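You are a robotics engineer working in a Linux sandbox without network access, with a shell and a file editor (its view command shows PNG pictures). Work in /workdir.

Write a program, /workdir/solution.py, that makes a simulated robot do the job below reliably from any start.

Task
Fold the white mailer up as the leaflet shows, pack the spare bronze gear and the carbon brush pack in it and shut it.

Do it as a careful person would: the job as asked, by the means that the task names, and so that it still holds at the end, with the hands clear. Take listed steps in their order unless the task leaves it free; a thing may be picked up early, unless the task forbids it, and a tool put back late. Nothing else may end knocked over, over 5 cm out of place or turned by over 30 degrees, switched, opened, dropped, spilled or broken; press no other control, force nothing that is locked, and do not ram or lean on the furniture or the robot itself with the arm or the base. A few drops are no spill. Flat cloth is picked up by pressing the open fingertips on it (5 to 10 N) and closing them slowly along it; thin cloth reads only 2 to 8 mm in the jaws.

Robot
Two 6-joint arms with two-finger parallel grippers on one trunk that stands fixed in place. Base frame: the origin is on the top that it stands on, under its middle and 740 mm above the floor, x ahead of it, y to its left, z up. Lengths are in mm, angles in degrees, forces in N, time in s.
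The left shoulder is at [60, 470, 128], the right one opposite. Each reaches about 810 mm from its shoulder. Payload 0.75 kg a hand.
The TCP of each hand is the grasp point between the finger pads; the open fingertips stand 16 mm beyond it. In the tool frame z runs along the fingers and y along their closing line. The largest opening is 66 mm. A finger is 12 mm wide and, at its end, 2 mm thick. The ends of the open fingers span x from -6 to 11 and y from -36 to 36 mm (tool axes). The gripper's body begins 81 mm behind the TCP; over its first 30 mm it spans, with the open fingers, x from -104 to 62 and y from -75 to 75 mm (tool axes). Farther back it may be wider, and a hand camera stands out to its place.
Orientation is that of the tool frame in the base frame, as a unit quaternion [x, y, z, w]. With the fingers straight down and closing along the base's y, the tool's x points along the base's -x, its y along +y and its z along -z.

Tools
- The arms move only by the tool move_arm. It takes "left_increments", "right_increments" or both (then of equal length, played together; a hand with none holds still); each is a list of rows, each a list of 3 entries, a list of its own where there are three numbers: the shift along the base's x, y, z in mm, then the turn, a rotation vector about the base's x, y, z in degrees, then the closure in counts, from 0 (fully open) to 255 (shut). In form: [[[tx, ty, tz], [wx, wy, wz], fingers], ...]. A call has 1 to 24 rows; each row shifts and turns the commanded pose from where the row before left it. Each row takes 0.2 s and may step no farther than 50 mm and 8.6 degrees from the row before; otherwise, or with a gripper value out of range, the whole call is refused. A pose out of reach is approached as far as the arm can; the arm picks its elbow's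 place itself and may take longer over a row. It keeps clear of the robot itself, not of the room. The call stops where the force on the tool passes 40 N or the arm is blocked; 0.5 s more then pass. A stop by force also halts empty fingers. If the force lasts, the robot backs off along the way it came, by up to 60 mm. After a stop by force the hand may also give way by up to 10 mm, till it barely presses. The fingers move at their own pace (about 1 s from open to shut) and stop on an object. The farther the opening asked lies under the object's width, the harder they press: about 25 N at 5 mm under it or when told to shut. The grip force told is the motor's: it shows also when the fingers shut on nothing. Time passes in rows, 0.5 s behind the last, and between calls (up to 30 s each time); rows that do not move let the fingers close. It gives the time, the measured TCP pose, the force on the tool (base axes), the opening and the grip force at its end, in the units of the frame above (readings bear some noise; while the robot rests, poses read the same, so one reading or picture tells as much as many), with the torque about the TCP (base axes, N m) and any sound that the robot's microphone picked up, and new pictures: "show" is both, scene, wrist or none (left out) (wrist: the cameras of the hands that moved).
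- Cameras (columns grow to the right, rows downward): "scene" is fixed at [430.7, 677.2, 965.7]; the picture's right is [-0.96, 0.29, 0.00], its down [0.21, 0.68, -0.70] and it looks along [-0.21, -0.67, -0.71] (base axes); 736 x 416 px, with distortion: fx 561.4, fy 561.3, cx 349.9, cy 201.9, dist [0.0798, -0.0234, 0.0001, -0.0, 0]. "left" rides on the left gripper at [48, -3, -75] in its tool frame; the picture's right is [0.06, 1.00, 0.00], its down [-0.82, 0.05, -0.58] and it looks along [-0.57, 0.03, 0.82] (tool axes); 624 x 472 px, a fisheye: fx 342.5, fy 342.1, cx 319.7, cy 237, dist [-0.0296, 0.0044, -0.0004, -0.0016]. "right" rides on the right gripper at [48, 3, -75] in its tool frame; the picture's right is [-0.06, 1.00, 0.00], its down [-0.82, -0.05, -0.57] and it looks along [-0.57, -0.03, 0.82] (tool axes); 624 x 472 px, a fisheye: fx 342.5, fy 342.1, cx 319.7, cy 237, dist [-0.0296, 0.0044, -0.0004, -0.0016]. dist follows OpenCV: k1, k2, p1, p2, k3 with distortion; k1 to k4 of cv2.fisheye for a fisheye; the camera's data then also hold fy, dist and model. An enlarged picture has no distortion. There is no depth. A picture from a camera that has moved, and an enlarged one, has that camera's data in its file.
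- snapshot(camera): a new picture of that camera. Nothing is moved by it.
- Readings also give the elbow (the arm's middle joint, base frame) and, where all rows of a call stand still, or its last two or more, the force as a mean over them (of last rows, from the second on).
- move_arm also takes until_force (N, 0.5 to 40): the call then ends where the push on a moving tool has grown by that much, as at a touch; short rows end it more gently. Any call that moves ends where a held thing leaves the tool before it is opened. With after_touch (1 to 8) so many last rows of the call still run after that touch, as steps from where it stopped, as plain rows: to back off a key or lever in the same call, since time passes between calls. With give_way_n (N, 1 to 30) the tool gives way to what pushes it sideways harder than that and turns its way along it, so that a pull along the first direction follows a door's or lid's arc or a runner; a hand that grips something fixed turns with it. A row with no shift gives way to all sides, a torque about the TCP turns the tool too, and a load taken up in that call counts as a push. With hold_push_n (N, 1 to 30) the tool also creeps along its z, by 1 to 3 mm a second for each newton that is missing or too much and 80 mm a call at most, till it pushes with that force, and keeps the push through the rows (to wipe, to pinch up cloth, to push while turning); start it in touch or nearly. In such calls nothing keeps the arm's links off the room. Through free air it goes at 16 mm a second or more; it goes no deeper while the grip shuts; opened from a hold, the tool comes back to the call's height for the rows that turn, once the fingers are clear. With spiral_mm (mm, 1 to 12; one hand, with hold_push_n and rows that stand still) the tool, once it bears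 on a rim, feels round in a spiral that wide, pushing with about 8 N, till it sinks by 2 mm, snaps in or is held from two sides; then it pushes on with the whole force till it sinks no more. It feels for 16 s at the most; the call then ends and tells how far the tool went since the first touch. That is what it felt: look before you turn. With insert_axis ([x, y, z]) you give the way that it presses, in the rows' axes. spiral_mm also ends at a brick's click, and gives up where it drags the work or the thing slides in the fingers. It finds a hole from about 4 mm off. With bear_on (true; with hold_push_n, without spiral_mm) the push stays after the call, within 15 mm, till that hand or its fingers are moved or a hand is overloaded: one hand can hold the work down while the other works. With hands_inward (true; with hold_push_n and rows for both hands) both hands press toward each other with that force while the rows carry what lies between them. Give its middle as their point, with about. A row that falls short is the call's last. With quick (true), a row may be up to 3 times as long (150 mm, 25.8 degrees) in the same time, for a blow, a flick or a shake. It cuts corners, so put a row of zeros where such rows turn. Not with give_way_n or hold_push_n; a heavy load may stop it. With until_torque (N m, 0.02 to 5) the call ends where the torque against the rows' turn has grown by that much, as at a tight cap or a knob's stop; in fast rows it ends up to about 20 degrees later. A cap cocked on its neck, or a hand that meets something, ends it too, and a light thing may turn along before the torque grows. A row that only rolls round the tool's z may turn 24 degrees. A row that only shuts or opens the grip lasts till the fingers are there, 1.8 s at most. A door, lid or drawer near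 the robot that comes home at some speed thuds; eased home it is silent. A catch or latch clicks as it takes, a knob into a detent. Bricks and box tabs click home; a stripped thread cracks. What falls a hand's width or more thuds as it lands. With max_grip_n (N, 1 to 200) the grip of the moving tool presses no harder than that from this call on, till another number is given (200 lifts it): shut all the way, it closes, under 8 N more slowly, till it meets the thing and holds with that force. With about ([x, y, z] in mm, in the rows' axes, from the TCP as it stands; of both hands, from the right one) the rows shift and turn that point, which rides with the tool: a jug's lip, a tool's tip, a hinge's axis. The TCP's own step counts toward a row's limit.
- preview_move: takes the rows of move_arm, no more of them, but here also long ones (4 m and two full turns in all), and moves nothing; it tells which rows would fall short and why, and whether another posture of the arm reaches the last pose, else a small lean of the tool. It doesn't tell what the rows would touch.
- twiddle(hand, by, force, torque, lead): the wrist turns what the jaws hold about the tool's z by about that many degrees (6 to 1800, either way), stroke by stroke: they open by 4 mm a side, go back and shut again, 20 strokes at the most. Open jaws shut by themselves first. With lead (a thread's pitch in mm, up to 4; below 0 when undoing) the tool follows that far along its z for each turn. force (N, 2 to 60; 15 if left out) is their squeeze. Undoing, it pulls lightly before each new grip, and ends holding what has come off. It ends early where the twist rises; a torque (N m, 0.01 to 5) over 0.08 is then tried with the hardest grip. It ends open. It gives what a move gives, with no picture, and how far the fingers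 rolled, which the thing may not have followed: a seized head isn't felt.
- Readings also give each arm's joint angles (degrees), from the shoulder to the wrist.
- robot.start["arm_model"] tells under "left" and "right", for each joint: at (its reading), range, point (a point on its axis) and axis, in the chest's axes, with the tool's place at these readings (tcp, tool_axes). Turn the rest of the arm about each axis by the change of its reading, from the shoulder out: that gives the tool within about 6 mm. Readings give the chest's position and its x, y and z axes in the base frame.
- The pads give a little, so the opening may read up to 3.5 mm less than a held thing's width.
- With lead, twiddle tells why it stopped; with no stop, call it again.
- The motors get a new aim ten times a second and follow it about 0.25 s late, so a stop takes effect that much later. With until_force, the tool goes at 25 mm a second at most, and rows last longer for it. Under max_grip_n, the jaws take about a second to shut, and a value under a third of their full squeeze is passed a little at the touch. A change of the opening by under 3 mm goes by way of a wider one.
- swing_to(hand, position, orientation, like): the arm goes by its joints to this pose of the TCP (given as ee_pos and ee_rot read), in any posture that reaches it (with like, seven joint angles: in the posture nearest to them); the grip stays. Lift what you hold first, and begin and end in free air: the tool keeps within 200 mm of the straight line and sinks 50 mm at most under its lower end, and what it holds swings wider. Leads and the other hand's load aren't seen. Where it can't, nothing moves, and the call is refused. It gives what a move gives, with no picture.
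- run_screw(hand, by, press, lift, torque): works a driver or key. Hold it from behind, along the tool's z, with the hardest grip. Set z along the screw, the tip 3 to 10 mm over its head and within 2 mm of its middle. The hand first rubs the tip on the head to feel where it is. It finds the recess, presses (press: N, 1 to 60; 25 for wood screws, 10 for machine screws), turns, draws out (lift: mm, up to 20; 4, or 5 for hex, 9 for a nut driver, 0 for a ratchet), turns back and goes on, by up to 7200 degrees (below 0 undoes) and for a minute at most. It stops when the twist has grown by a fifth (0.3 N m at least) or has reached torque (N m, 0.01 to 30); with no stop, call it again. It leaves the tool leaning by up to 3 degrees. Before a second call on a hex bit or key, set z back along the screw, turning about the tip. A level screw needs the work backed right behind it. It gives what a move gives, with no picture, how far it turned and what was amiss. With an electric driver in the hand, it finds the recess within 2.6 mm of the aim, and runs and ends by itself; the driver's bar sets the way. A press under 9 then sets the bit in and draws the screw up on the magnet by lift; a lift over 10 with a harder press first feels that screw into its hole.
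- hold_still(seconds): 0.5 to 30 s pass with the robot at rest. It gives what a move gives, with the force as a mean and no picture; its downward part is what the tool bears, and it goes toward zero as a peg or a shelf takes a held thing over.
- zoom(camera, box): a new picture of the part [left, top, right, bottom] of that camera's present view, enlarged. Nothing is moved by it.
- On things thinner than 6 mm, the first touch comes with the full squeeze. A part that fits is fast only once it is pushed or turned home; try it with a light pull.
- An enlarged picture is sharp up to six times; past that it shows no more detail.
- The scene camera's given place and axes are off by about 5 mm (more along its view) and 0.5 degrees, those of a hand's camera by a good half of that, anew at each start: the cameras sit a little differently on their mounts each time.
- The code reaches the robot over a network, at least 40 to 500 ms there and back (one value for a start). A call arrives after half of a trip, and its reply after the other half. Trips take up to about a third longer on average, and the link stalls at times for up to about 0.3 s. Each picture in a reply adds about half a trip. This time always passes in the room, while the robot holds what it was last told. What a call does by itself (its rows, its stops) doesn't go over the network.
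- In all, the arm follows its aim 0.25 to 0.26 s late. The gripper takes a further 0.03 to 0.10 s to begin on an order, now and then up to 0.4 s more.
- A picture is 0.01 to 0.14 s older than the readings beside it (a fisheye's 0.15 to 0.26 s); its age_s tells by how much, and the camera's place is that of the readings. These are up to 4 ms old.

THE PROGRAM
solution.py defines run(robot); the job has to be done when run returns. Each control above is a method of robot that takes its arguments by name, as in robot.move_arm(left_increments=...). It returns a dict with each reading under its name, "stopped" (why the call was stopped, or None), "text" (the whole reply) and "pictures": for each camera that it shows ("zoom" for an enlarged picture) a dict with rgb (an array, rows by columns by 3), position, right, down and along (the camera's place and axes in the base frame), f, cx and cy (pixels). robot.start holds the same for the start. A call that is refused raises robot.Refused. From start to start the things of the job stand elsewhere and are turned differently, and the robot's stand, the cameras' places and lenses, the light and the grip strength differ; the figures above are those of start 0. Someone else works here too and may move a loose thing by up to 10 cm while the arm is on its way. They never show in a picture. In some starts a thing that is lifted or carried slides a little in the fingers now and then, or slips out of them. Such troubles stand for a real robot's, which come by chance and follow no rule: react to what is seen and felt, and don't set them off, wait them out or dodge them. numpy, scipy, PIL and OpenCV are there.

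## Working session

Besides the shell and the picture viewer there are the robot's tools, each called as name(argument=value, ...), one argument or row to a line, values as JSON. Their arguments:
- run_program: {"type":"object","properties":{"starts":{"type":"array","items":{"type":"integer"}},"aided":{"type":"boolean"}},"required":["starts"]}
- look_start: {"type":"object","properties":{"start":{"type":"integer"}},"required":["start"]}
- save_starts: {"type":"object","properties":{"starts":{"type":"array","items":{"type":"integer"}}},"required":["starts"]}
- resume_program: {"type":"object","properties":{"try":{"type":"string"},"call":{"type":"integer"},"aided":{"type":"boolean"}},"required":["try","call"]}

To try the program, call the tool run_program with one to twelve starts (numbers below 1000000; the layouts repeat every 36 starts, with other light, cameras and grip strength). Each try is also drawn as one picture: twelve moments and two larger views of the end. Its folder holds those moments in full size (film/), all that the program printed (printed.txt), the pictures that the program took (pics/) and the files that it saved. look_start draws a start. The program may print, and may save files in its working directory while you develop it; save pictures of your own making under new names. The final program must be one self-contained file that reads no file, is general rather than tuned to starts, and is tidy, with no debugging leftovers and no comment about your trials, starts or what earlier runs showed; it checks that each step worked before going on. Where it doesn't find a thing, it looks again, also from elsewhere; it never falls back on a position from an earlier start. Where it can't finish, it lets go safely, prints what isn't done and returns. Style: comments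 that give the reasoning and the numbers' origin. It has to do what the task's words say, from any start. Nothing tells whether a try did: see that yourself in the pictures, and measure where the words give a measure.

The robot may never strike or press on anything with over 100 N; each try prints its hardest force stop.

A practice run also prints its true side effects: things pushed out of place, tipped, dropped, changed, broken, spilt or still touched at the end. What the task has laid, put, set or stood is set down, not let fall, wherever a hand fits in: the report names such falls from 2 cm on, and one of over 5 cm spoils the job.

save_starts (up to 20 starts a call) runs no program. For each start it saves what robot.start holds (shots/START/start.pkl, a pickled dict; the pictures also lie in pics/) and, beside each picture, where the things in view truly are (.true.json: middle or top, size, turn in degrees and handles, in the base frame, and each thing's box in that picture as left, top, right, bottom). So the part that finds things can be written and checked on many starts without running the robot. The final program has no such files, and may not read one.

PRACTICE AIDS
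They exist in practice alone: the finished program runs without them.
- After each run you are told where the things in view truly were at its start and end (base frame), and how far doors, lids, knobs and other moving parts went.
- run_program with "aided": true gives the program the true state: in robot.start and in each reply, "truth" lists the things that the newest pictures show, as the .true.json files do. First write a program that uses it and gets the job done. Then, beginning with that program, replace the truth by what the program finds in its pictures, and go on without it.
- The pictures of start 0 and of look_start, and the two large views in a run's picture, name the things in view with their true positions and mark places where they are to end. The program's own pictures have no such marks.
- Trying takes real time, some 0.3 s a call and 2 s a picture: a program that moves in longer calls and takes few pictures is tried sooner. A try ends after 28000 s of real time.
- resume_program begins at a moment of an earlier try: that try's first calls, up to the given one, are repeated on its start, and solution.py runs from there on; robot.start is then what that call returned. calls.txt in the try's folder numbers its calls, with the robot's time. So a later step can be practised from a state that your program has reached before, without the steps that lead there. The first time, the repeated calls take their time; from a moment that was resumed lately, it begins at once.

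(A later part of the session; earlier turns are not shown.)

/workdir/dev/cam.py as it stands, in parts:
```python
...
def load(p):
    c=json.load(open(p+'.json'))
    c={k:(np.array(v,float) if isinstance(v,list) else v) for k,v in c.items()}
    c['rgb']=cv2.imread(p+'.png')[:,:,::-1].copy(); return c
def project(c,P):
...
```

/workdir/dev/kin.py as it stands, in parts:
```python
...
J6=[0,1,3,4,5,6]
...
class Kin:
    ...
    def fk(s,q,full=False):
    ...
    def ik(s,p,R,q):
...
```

```bash
cd /workdir
cat > dev/model.py <<'E'
import numpy as np, cv2
from scipy.spatial.transform import Rotation as Rot
from kin import rodr
T=3.0
def _mirror(p,su=1,sv=1): return [(su*a,sv*b) for a,b in p]
def build():
    P={}
    def add(n,par,piv,ax,poly,hinges): P[n]=dict(parent=par,pivot=np.array([*piv,T/2]),axis=np.array([*ax,0.]),poly=np.array(poly,float),hinges=hinges)
    add('floor',None,(0,0),(1,0),[(83.3,49),(-83.3,49),(-83.3,-49),(83.3,-49)],(0,1,2,3))
    add('front','floor',(0,-49),(-1,0),[(80,-49),(-80,-49),(-80,-106.2),(-10.6,-106.2),(-9,-100.7),(-4.5,-96.5),(0,-95.5),(4.5,-96.5),(9,-100.7),(10.6,-106.2),(80,-106.2)],(0,1,10))
    add('back','floor',(0,49),(1,0),[(79.7,49),(79.7,107),(-79.7,107),(-79.7,49)],(0,1,2,3))
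    add('lid','back',(0,107),(1,0),[(72,107),(72,200.7),(-72,200.7),(-72,107)],(0,1,2,3))
    c=[(66.8,200.7),(66.8,230.5),(65.2,238),(60.6,244.8),(53.5,249.4),(46,251)]
    add('flap','lid',(0,200.7),(1,0),c+_mirror(c,-1)[::-1],(11,))
    ear=[(80,52),(120.3,52),(124.3,56),(124.3,88),(99.6,102.8),(80,104)]
    for s,k in((1,'R'),(-1,'L')):
        ax=(0,-s)
        add('fear'+k,'front',(80*s,0),ax,_mirror(ear,s,-1),(5,))
        add('bear'+k,'back',(80*s,0),ax,_mirror(ear,s),(5,))
        add('outer'+k,'floor',(83.3*s,0),ax,_mirror([(83.3,50),(83.3,-50),(141.3,-50),(141.3,50)],s),(0,2))
        add('top'+k,'outer'+k,(141.3*s,0),ax,_mirror([(141.3,45.7),(141.3,-45.7),(148.1,-45.4),(148.1,45.4)],s),(0,2))
        add('inner'+k,'top'+k,(148.1*s,0),ax,_mirror([(148.1,45.4),(148.1,-45.4),(202.7,-42.7),(202.7,-10),(202.7,10),(202.7,42.7)],s),(0,3))
        add('wing'+k,'lid',(71.6*s,0),ax,_mirror([(72,109),(80,110),(88,113.5),(95,118),(103.8,126.3),(112,136.5),(120,149),(120,176),(72,193.6)],s),(8,))
    return P
PANELS=build(); NAMES=list(PANELS)
def edge_points(poly,skip,gap,hole=False):
    area=np.sum(poly[:,0]*np.roll(poly[:,1],-1)-poly[:,1]*np.roll(poly[:,0],-1)); sg=np.sign(area)*(-1 if hole else 1)
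    out=[]
    for i,(a,b) in enumerate(zip(poly,np.roll(poly,-1,0))):
        L=np.linalg.norm(b-a)
        if i in skip or L<4: continue
        t=(b-a)/L; n=max(1,int(L/gap))
        for k in range(n): out.append([*(a+(b-a)*(k+.5)/n),*(sg*np.array([t[1],-t[0]]))])
    return out
def flat_edges(gap=4):
    o=[]
    for n,p in PANELS.items(): o+=edge_points(p['poly'],p['hinges'],gap)
    for s in(1,-1): o+=edge_points(np.array([(73.9*s,10.9),(78.4*s,10.9),(78.4*s,-10.9),(73.9*s,-10.9)]),(),gap,True)
    o=np.array(o); return np.c_[o[:,:2],np.full(len(o),T)],np.c_[o[:,2:],np.zeros(len(o))]
def sample(img,px):
    px=px.astype(np.float32); return cv2.remap(img,px[...,0],px[...,1],cv2.INTER_LINEAR,borderMode=cv2.BORDER_CONSTANT,borderValue=0)
E
cat > dev/fitcam.py <<'E'
import sys,pickle,json; sys.path.insert(0,'/workdir/dev')
from kin import *; from cam import project; from model import *
EP,EN=flat_edges()
def moved(c,x,about):
    R=Rot.from_rotvec(x[3:]).as_matrix(); d=dict(c)
    d['position']=about+R@(c['position']-about)+x[:3]
    for k in('right','down','along'): d[k]=R@c[k]
    return d
def fit(c,M,c0,coarse=True):
    P=EP@M.T+c0; N=EN@M.T
    rgb=c['rgb'].astype(np.float32); lo=rgb.min(2); H,W=lo.shape
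    dark=(rgb.max(2)<0.3*np.percentile(lo,90)).astype(np.uint8); dark=cv2.morphologyEx(dark,cv2.MORPH_OPEN,np.ones((7,7)))
    ok=(1-cv2.dilate(dark,np.ones((7,7)))).astype(np.float32); ok[:3]=0;ok[-3:]=0;ok[:,:3]=0;ok[:,-3:]=0
    L=np.log(cv2.GaussianBlur(lo,(0,0),.7)+20)
    def geom(c):
        p=project(c,P); t=project(c,P+np.cross(N,[0,0,1])*.5)-p; n=project(c,P+N*.5)-p
        t/=np.linalg.norm(t,axis=1)[:,None]; m=np.c_[t[:,1],-t[:,0]]; m*=np.sign((m*n).sum(1))[:,None]; return p,m
    if coarse:
        B=cv2.GaussianBlur(L,(0,0),2.5); best=(-9e9,None)
        for a in np.arange(-7,7.1,.7):
            for b in np.arange(-7,7.1,.7):
              for r in (-3,0,3):
                x=np.r_[0,0,0,np.radians(a*c['right']+b*c['down']+r*c['along'])]; cc=moved(c,x,c['position'])
                if b==-7 or 1: p=project(cc,P[::3]); m=m0[::3] if 'm0' in dir() else None
                if m is None: m0=geom(c)[1]; m=m0[::3]
                q=np.stack([p-4*m,p+4*m]); v=sample(B,q); w=sample(ok,q).min(0)
                sc=(np.clip(v[0]-v[1],-.3,.3)*w).sum()
                if sc>best[0]: best=(sc,cc)
        c=best[1]
    for rng in(14,10,7,5,3,3,2):
        p,m=geom(c); s=np.arange(-rng-1,rng+1.1,.5)
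        q=p[:,None]+s[None,:,None]*m[:,None]; v=sample(L,q); w=sample(ok,q)
        g=(v[:,:-2]-v[:,2:])*np.minimum(w[:,:-2],w[:,2:])*np.exp(-.5*(s[1:-1]/rng)**2)
        k=g[:,1:-1].argmax(1)+1; i=np.arange(len(k)); a,b,d=g[i,k-1],g[i,k],g[i,k+1]
        off=s[1:-1][k]+.5*np.clip(.5*(a-d)/(a-2*b+d-1e-9),-1,1)
        use=(b>.04)&(sample(ok,p[None])[0]>.9)&(((P-c['position'])@c['along'])>0)
        if use.sum()<30: return None
        J=np.stack([((project(moved(c,e*h,c['position']),P)-p)*m).sum(1)/h for e,h in zip(np.eye(6),[.1]*3+[1e-3]*3)],1)[use]; r=off[use]
        x=np.zeros(6)
        for _ in range(6):
            wt=1/(1+((r-J@x)/(.15*rng+.1))**2); A=J.T@(J*wt[:,None])+np.diag([1e-3]*3+[10]*3); x=np.linalg.solve(A,J.T@(wt*r))
        c=moved(c,x,c['position'])
    res=r-J@x
    return c,int((abs(res)<1).sum()),int(use.sum()),float(np.median(abs(res))),A
def truthpose(things):
    ref={'front wall':(0,-77.8),'back wall':(0,78),'lid':(0,154.2)}
    for s,k in((1,'right'),(-1,'left')):
        ref.update({k+' front ear':(101.2*s,-76.6),k+' back ear':(101.2*s,76.6),k+' outer wall':(112.4*s,0),k+' wall top':(144.8*s,0),k+' inner wall':(176.35*s,0),k+' lid wing':(92.6*s,154.3)})
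    a=np.array([complex(*ref[t['name'][13:]]) for t in things if t['name'][13:] in ref]);b=np.array([complex(*t['centre'][:2]) for t in things if t['name'][13:] in ref])
    r=((b-b.mean())*np.conj(a-a.mean())).sum(); r/=abs(r); t=b.mean()-r*a.mean()
    return np.array([[r.real,-r.imag,0],[r.imag,r.real,0],[0,0,1]]),np.array([t.real,t.imag,0])
if __name__=='__main__':
  for run in sys.argv[1:]:
    st,log=pickle.load(open(f'runs/{run}/log.pkl','rb'))
    M,c0=truthpose(list({t['name']:t for d in log for t in d['truth']}.values()))
    out=[];ims=[]
    for d in log:
        if d['pic'] is None: continue
        c=d['pic']; r=fit(c,M,c0); h=d['hand']
        if r is None: print('fail',d['n']); continue
        out.append(dict({k:v for k,v in d.items() if k not in('pic','truth')},cam0={k:v for k,v in c.items() if k!='rgb'},cam={k:v for k,v in r[0].items() if k!='rgb'},inl=r[1],n_=r[2],med=r[3],A=r[4]))
        im=c['rgb'][:,:,::-1].copy()
        for p in project(r[0],EP@M.T+c0): cv2.circle(im,(int(p[0]),int(p[1])),1,(0,0,255),-1)
        ims.append(cv2.resize(im,None,fx=.5,fy=.5,interpolation=cv2.INTER_AREA))
    print([(o['inl'],o['n_']) for o in out], np.median([o['med'] for o in out]))
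    pickle.dump((st,out,M,c0),open(f'runs/{run}/fit.pkl','wb'))
    ims=ims[::4][:12]; cv2.imwrite('/tmp/a.png',np.vstack([np.hstack(ims[i:i+4]) for i in(0,4,8)]))
E
time python3 dev/fitcam.py 007_start13 007_start32
```

```text
[(350, 350), (327, 327), (257, 258), (329, 330), (368, 372), (220, 221), (352, 356), (215, 215), (295, 297), (263, 263), (356, 356), (267, 267), (316, 318), (293, 294), (343, 344), (229, 231), (232, 234), (309, 309), (308, 308), (246, 246), (319, 322), (351, 351), (335, 338), (251, 251), (359, 363), (275, 276), (282, 282), (318, 320), (307, 307), (299, 299), (320, 320), (268, 270), (310, 310), (275, 275), (323, 323), (359, 359), (265, 269), (373, 377), (345, 348), (304, 305), (310, 310), (262, 262), (356, 360), (260, 261), (259, 259), (342, 345), (292, 292), (311, 316), (383, 385), (301, 301), (312, 312), (295, 295)] 0.16959518405766527
[(314, 315), (308, 310), (274, 274), (310, 311), (346, 348), (238, 239), (352, 357), (241, 241), (292, 292), (275, 275), (347, 347), (254, 255), (269, 270), (283, 284), (343, 346), (237, 237), (243, 244), (275, 275), (296, 298), (248, 248), (334, 335), (349, 349), (305, 307), (261, 261), (361, 362), (276, 276), (231, 231), (308, 309), (306, 306), (265, 265), (333, 333), (269, 269), (316, 316), (263, 263), (321, 321), (326, 327), (270, 270), (369, 369), (256, 256), (336, 341), (329, 329), (244, 244), (357, 357), (307, 307), (242, 242), (358, 361), (286, 286), (316, 316), (316, 320), (324, 324), (284, 284), (314, 314)] 0.18578403862130882
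real	0m25.919s
user	0m25.430s
sys	0m0.624s
```

View /tmp/a.png

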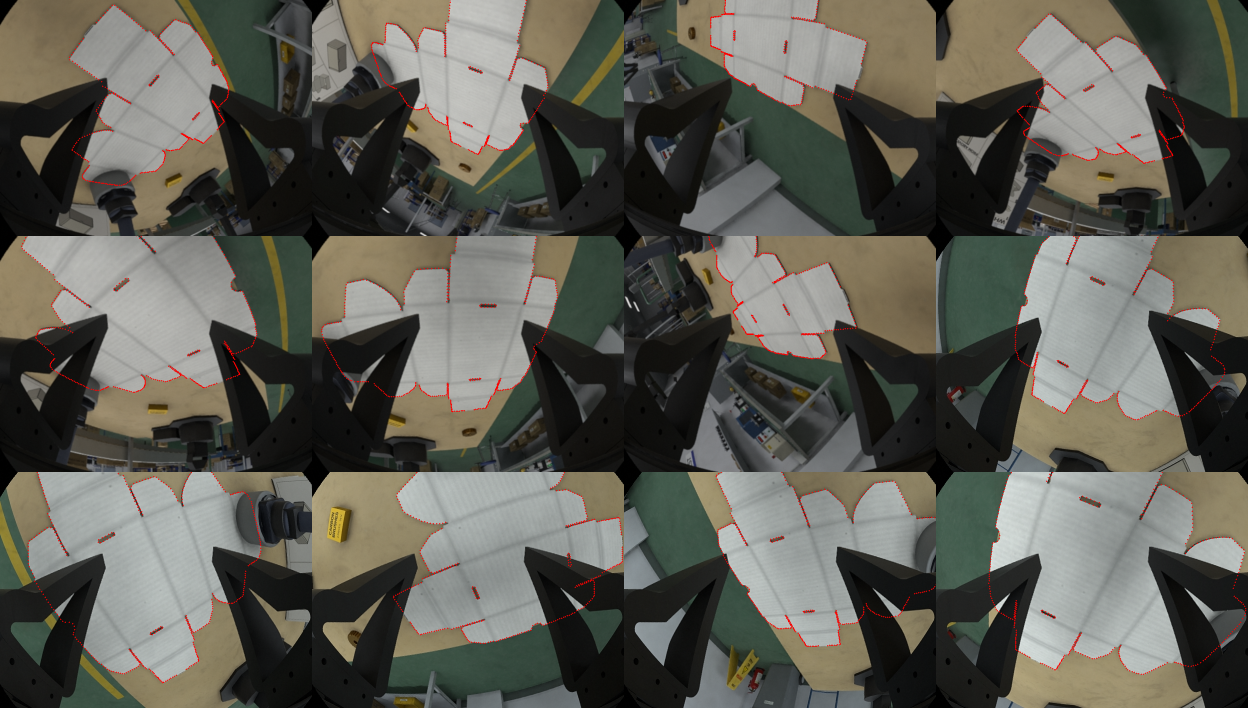

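```bash
cd /workdir; cat > dev/errfit.py <<'E'
import sys,pickle; sys.path.insert(0,'/workdir/dev')
from kin import *
np.set_printoptions(precision=2,suppress=True,linewidth=170)
def sk(a): return np.array([[0,-a[2],a[1]],[a[2],0,-a[0]],[-a[1],a[0],0]])
def grav(p,R,ax,pt):
    # rough link masses (kg) and centres
    cs=[(1,.8,pt[1]*.3+pt[2]*.7),(2,.32,pt[2]*.5+pt[3]*.5),(3,.41,pt[3]*.3+pt[4]*.7),(4,.12,pt[5]),(5,.6,p+R@[-15,0,-85])]
    return np.array([sum(np.cross((c-pt[j])/1000,[0,0,-9.81*m])@ax[j] for k,m,c in cs if k>=j) for j in range(6)])
def data(run,h):
    st,out,M,c0=pickle.load(open(f'runs/{run}/fit.pkl','rb')); K=Kin(st,h); D=[];qp=None
    for d in out:
        if d['hand']!=h: continue
        q=K.ik(np.array(d[h+'_ee_pos']),Rot.from_quat(d[h+'_ee_rot']).as_matrix(),np.radians(np.array(d[h+'_joint angles'])[J6])); p,R,J,ax,pt=K.fk(q,True)
        C0=np.column_stack([d['cam0'][k] for k in('right','down','along')]);C1=np.column_stack([d['cam'][k] for k in('right','down','along')])
        w=Rot.from_matrix(C1@C0.T).as_rotvec(); dp=d['cam']['position']-d['cam0']['position']+np.cross(w,p-d['cam0']['position'])
        D.append(dict(q=q,p=p,R=R,J=J,e=np.r_[dp,w],tau=grav(p,R,ax,pt),dir=np.sign(q-qp) if qp is not None else np.zeros(6),cp=d['cam0']['position'])); qp=q
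    return D
if __name__=='__main__':
  for run in sys.argv[1:]:
    for h in('left','right'):
        D=data(run,h); E=np.array([d['e'] for d in D])
        print(run,h,'raw mean',E[:,:3].mean(0),np.degrees(E[:,3:].mean(0)),'sd',E[:,:3].std(0),np.degrees(E[:,3:].std(0)))
        W=np.array([1,1,1,200,200,200.])
        for name in('off+mount','+grav','+sign','+dir'):
            A=[];pr=[]
            for d in D:
                J=d['J'];R=d['R']
                B=[J*np.radians(1),np.vstack([np.c_[R,-sk(d['p']-d['cp'])@R*np.radians(1)],np.c_[np.zeros((3,3)),R*np.radians(1)]])]; pr=[3]*6+[3]*3+[.4]*3
                if name!='off+mount': B.append(J*d['tau']*np.radians(1)); pr+=[2]*6
                if name in('+sign','+dir'): B.append(J*np.tanh(d['tau']/.03)*np.radians(1)); pr+=[1]*6
                if name=='+dir': B.append(J*d['dir']*np.radians(1)); pr+=[1]*6
                A.append(np.hstack(B)*W[:,None])
            A=np.vstack(A);y=(E*W).ravel()
            x=np.linalg.solve(A.T@A+np.diag(.25/np.array(pr)**2),A.T@y); r=(y-A@x).reshape(-1,6)/W
            print('  ',name,'res',r[:,:3].std(0),np.degrees(r[:,3:].std(0)))
            if name in('+grav','+dir'): print('      ',*x.reshape(-1,6))
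E
python3 dev/errfit.py 007_start13 007_start32 | head -40
```

```text
007_start13 left raw mean [-1.63  1.52 -4.57] [ 1.78 -1.35 -5.15] sd [4.32 3.22 1.75] [0.64 0.42 0.62]
   off+mount res [0.76 1.33 1.34] [0.27 0.1  0.11]
   +grav res [0.7  1.37 0.78] [0.3  0.11 0.11]
       [ 0.38  1.53 -0.03 -2.72  2.63 -3.24] [-3.23 -1.51  4.47 -0.15 -0.21  0.21] [ 0.   -0.11 -0.42 -0.08  0.45  1.04]
   +sign res [0.7  1.37 0.78] [0.3  0.11 0.11]
   +dir res [0.69 1.19 0.72] [0.28 0.1  0.15]
       [ 0.41  1.5  -0.29 -2.7   2.52 -3.29] [-3.1  -1.68  3.67 -0.18 -0.21  0.19] [ 0.   -0.12 -0.33 -0.18  0.81  0.77] [ 0.    0.17 -0.03  0.   -0.09  0.09] [-0.13  0.02 -0.   -0.08  0.01 -0.11]
007_start13 right raw mean [ 3.27 -0.71 -3.66] [-2.22 -2.27 -0.16] sd [3.22 2.6  3.4 ] [1.31 1.02 0.71]
   off+mount res [0.72 1.09 1.51] [0.17 0.17 0.13]
   +grav res [0.74 1.09 0.94] [0.21 0.2  0.08]
       [ 0.9   1.42  0.73 -3.62  0.69  2.3 ] [ 1.47 -0.7   0.49  0.17 -0.    0.03] [ 0.   -0.1  -0.42 -0.24  0.32  2.09]
   +sign res [0.74 1.08 0.93] [0.2  0.2  0.08]
   +dir res [0.73 0.99 0.94] [0.21 0.18 0.1 ]
       [ 0.92  1.21  0.23 -3.62  0.7   2.29] [ 1.49 -0.76  0.54  0.17 -0.03  0.04] [ 0.   -0.08 -0.29  0.11  0.52  0.43] [ 0.    0.13  0.03 -0.09  0.04  0.11] [-0.05  0.03  0.09 -0.01  0.09 -0.05]
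007_start32 left raw mean [-0.91 -2.37  2.78] [-0.21 -0.03  1.88] sd [1.3  2.26 1.56] [0.71 0.53 0.18]
   off+mount res [0.68 0.63 0.58] [0.11 0.15 0.07]
   +grav res [0.69 0.56 0.5 ] [0.12 0.1  0.07]
       [ 0.54 -0.57  1.08 -0.08 -1.1   2.33] [-1.62  0.08 -1.99 -0.08  0.16 -0.08] [ 0.    0.02 -0.21  0.55  0.31  1.01]
   +sign res [0.69 0.56 0.5 ] [0.12 0.1  0.07]
   +dir res [0.63 0.58 0.46] [0.13 0.09 0.08]
       [ 0.54 -0.47  0.88 -0.06 -1.1   2.32] [-1.59  0.04 -2.07 -0.09  0.16 -0.08] [ 0.    0.01 -0.19  0.57  0.08 -0.43] [ 0.   -0.05  0.1  -0.01  0.04  0.11] [-0.03  0.03  0.01 -0.02  0.01 -0.04]
007_start32 right raw mean [-1.73  4.3   0.01] [ 1.48  0.92 -0.9 ] sd [3.79 1.93 1.9 ] [0.2  0.44 0.5 ]
   off+mount res [0.47 0.56 0.54] [0.05 0.1  0.03]
   +grav res [0.51 0.47 0.36] [0.08 0.11 0.05]
       [-0.34 -0.74  1.69  1.54 -1.12  0.01] [-4.88  0.95  1.79 -0.24 -0.12 -0.02] [ 0.    0.02 -0.27  0.25  0.11  0.99]
   +sign res [0.51 0.46 0.36] [0.08 0.11 0.05]
   +dir res [0.45 0.42 0.34] [0.07 0.11 0.05]
       [-0.34 -0.65  1.61  1.54 -1.16  0.  ] [-4.88  0.97  1.69 -0.26 -0.11 -0.02] [ 0.    0.02 -0.29  0.24  0.23  0.1 ] [ 0.   -0.07  0.18 -0.   -0.04  0.03] [ 0.   -0.04 -0.07  0.02 -0.05  0.01]
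```

```bash
cd /workdir
cat > /tmp/r.py <<'E'
import sys,pickle; sys.path.insert(0,'/workdir/dev')
from kin import *
import cv2
np.set_printoptions(precision=2,suppress=True,linewidth=150)
im=np.full((900,1500,3),255,np.uint8)
for row,(s,h) in enumerate(((13,'left'),(13,'right'),(32,'left'))):
    st,log=pickle.load(open(f'runs/007_start{s}/log.pkl','rb'))
    K=Kin(st,h); D=[];T=[];Q=[]
    for d in [d for d in log if d['hand']==h][52:]:
        q=np.radians(np.array(d[h+'_joint angles'])[J6]); p,R,J,_,_=K.fk(q,True)
        qm=K.ik(np.array(d[h+'_ee_pos']),Rot.from_quat(d[h+'_ee_rot']).as_matrix(),q)
        qm=(q+qm)/2
        qc=K.ik(*d['cmd'],q); D.append(np.degrees(qc-qm));Q.append(np.degrees(qc))
        T.append(J.T@np.r_[np.array(d[h+'_force'])/1000,d[h+'_moment']])
    D=np.array(D);T=np.array(T);Q=np.array(Q)
    print(s,h,'Nm/deg',np.array([np.polyfit(D[:,j],T[:,j],1)[0] for j in range(6)]),'corr',np.array([np.corrcoef(D[:,j],T[:,j])[0,1] for j in range(6)]),'tau range',np.percentile(T,5,axis=0),np.percentile(T,95,axis=0))
    for j in range(6):
        o=np.array([125+250*j,150+300*row]); 
        pts=np.c_[(Q[:,j]-Q[:,j].mean())*35,-(D[:,j]-D[:,j].mean())*120]+o
        cv2.polylines(im,[pts.astype(np.int32)],False,(200,0,0),1,cv2.LINE_AA)
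        for k in(-1,-.5,0,.5,1): cv2.line(im,(o[0]-120,int(o[1]+k*120)),(o[0]-110,int(o[1]+k*120)),(0,0,0))
cv2.imwrite('/tmp/a.png',cv2.resize(im,None,fx=.75,fy=.75,interpolation=cv2.INTER_AREA))
E
python3 /tmp/r.py 2>&1 | head -20
```

```text
13 left Nm/deg [-1.19 -0.85 -6.79  1.14  3.11  0.05] corr [-0.34 -0.42 -0.96  0.58  0.34  0.2 ] tau range [-1.28 -1.97 -3.44 -0.47 -2.37 -0.09] [0.92 2.33 3.5  0.33 2.06 0.05]
13 right Nm/deg [-1.64 -1.06 -6.82 -0.08  4.96  0.07] corr [-0.56 -0.48 -0.95 -0.18  0.69  0.22] tau range [-0.56 -1.53 -3.3  -0.1  -2.05 -0.08] [0.4  2.58 3.45 0.11 1.66 0.1 ]
32 left Nm/deg [-1.07 -0.78 -6.3   0.06  4.52  0.23] corr [-0.41 -0.41 -0.97  0.06  0.58  0.74] tau range [-0.96 -1.8  -3.52 -0.31 -2.07 -0.11] [0.76 2.16 3.68 0.2  1.9  0.08]
```

View /tmp/a.png

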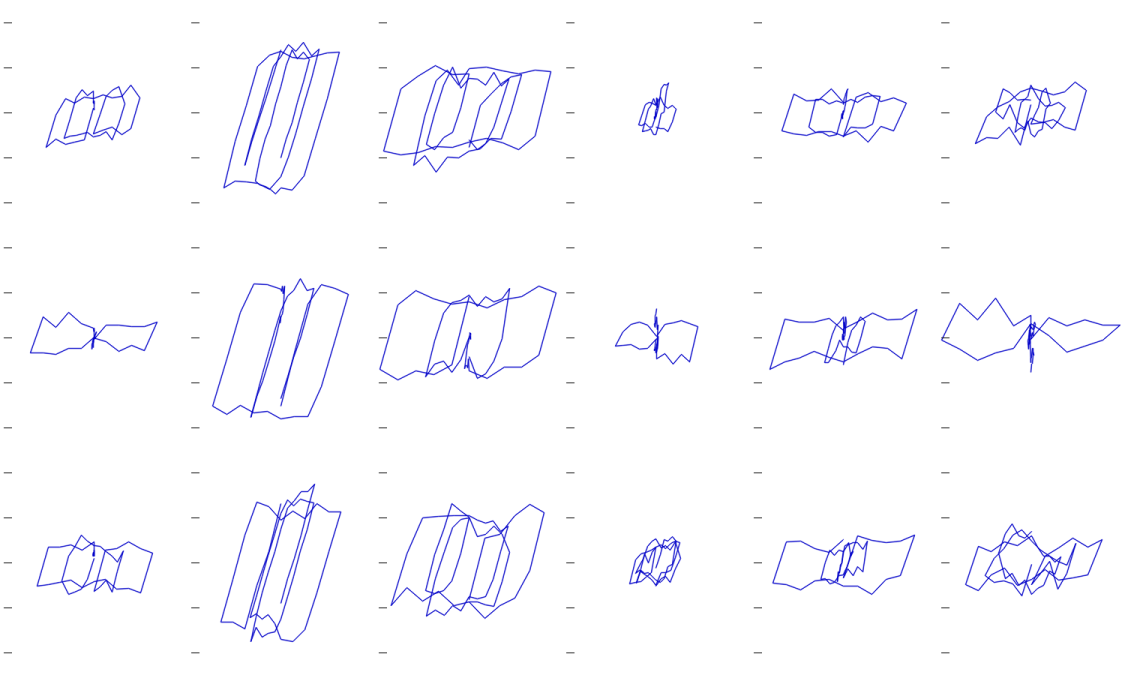

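```bash
cd /workdir; cat > /tmp/r.py <<'E'
import sys,pickle; sys.path.insert(0,'/workdir/dev')
from kin import *; from errfit import grav
from scipy.optimize import least_squares
np.set_printoptions(precision=2,suppress=True,linewidth=150)
for row,(s,h) in enumerate(((13,'left'),(13,'right'),(32,'left'))):
    st,log=pickle.load(open(f'runs/007_start{s}/log.pkl','rb'))
    K=Kin(st,h); L=[d for d in log if d['hand']==h]
    for k in (0,1):
      A=[];y=[];prev=None
      for d in L[k:52:2]:
        q=np.radians(np.array(d[h+'_joint angles'])[J6]); p,R,J,ax,pt=K.fk(q,True)
        qm=K.ik(np.array(d[h+'_ee_pos']),Rot.from_quat(d[h+'_ee_rot']).as_matrix(),q)
        qc=K.ik(*d['cmd'],q)
        if prev is not None:
            pb=d['cmd'][0]+(prev[0]-d['cmd'][0])*.15; Rb=Rot.from_rotvec(Rot.from_matrix(prev[1]@d['cmd'][1].T).as_rotvec()*.15).as_matrix()@d['cmd'][1]
            dq=np.degrees(qc-K.ik(pb,Rb,q)); Ji=np.linalg.inv(J)
            A.append(np.hstack([-np.degrees(Ji[:,:3]),-Ji[:,3:]@R,np.diag(np.clip(dq/.5,-1,1)),np.diag(grav(p,R,ax,pt))])); y.append(np.degrees(qc-qm))
        prev=d['cmd']
      A=np.vstack(A);y=np.concatenate(y); x=np.linalg.solve(A.T@A+np.eye(18)*1e-3,A.T@y)
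      print(s,h,'bias',x[:6],'lag',x[6:12],'sag',x[12:],'\n   res',(y-A@x).reshape(-1,6).std(0), 'R0 in tool',(Rot.from_quat(st[h+'_ee_rot']).inv()*Rot.from_quat([0,1,0,0])).as_rotvec(degrees=True))
E
python3 /tmp/r.py 2>&1 | head -20
```

```text
13 left bias [-1.24 -0.53  5.12  0.11 -1.05  0.03] lag [0.11 0.69 0.44 0.3  0.25 0.22] sag [ 0.   -0.15 -0.11 -0.5  -0.05 -0.95] 
   res [0.15 0.22 0.22 0.16 0.23 0.22] R0 in tool [ 0.11 -0.8   0.  ]
13 left bias [-0.15 -1.6   4.67  0.06 -0.98  0.05] lag [0.07 0.61 0.34 0.17 0.2  0.07] sag [ 0.   -0.1  -0.2  -0.4  -0.24  0.74] 
   res [0.15 0.2  0.22 0.14 0.25 0.23] R0 in tool [ 0.11 -0.8   0.  ]
13 right bias [-0.03  2.57  4.41 -0.15 -0.91 -0.19] lag [0.08 0.69 0.55 0.21 0.28 0.13] sag [ 0.   -0.13 -0.12 -0.94 -0.34  0.2 ] 
   res [0.12 0.22 0.21 0.24 0.21 0.26] R0 in tool [ 0.   -0.8   0.11]
13 right bias [ 0.07  2.67  4.58 -0.13 -0.92 -0.17] lag [0.07 0.62 0.4  0.07 0.21 0.06] sag [ 0.   -0.13 -0.13 -0.7  -0.23 -0.11] 
   res [0.13 0.2  0.19 0.18 0.21 0.23] R0 in tool [ 0.   -0.8   0.11]
32 left bias [-0.59  0.91 11.99  1.21 -0.55  0.1 ] lag [0.21 0.55 0.49 0.35 0.43 0.3 ] sag [ 0.   -0.17 -0.16 -0.7   0.66  2.04] 
   res [0.2  0.33 0.38 0.24 0.28 0.36] R0 in tool [ 0.92 -0.34 -0.34]
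32 left bias [-0.43  1.14 11.39  1.2  -0.56  0.05] lag [0.18 0.48 0.37 0.19 0.23 0.26] sag [ 0.   -0.17 -0.12 -0.77  0.22 -0.18] 
   res [0.19 0.32 0.32 0.19 0.25 0.3 ] R0 in tool [ 0.92 -0.34 -0.34]
```

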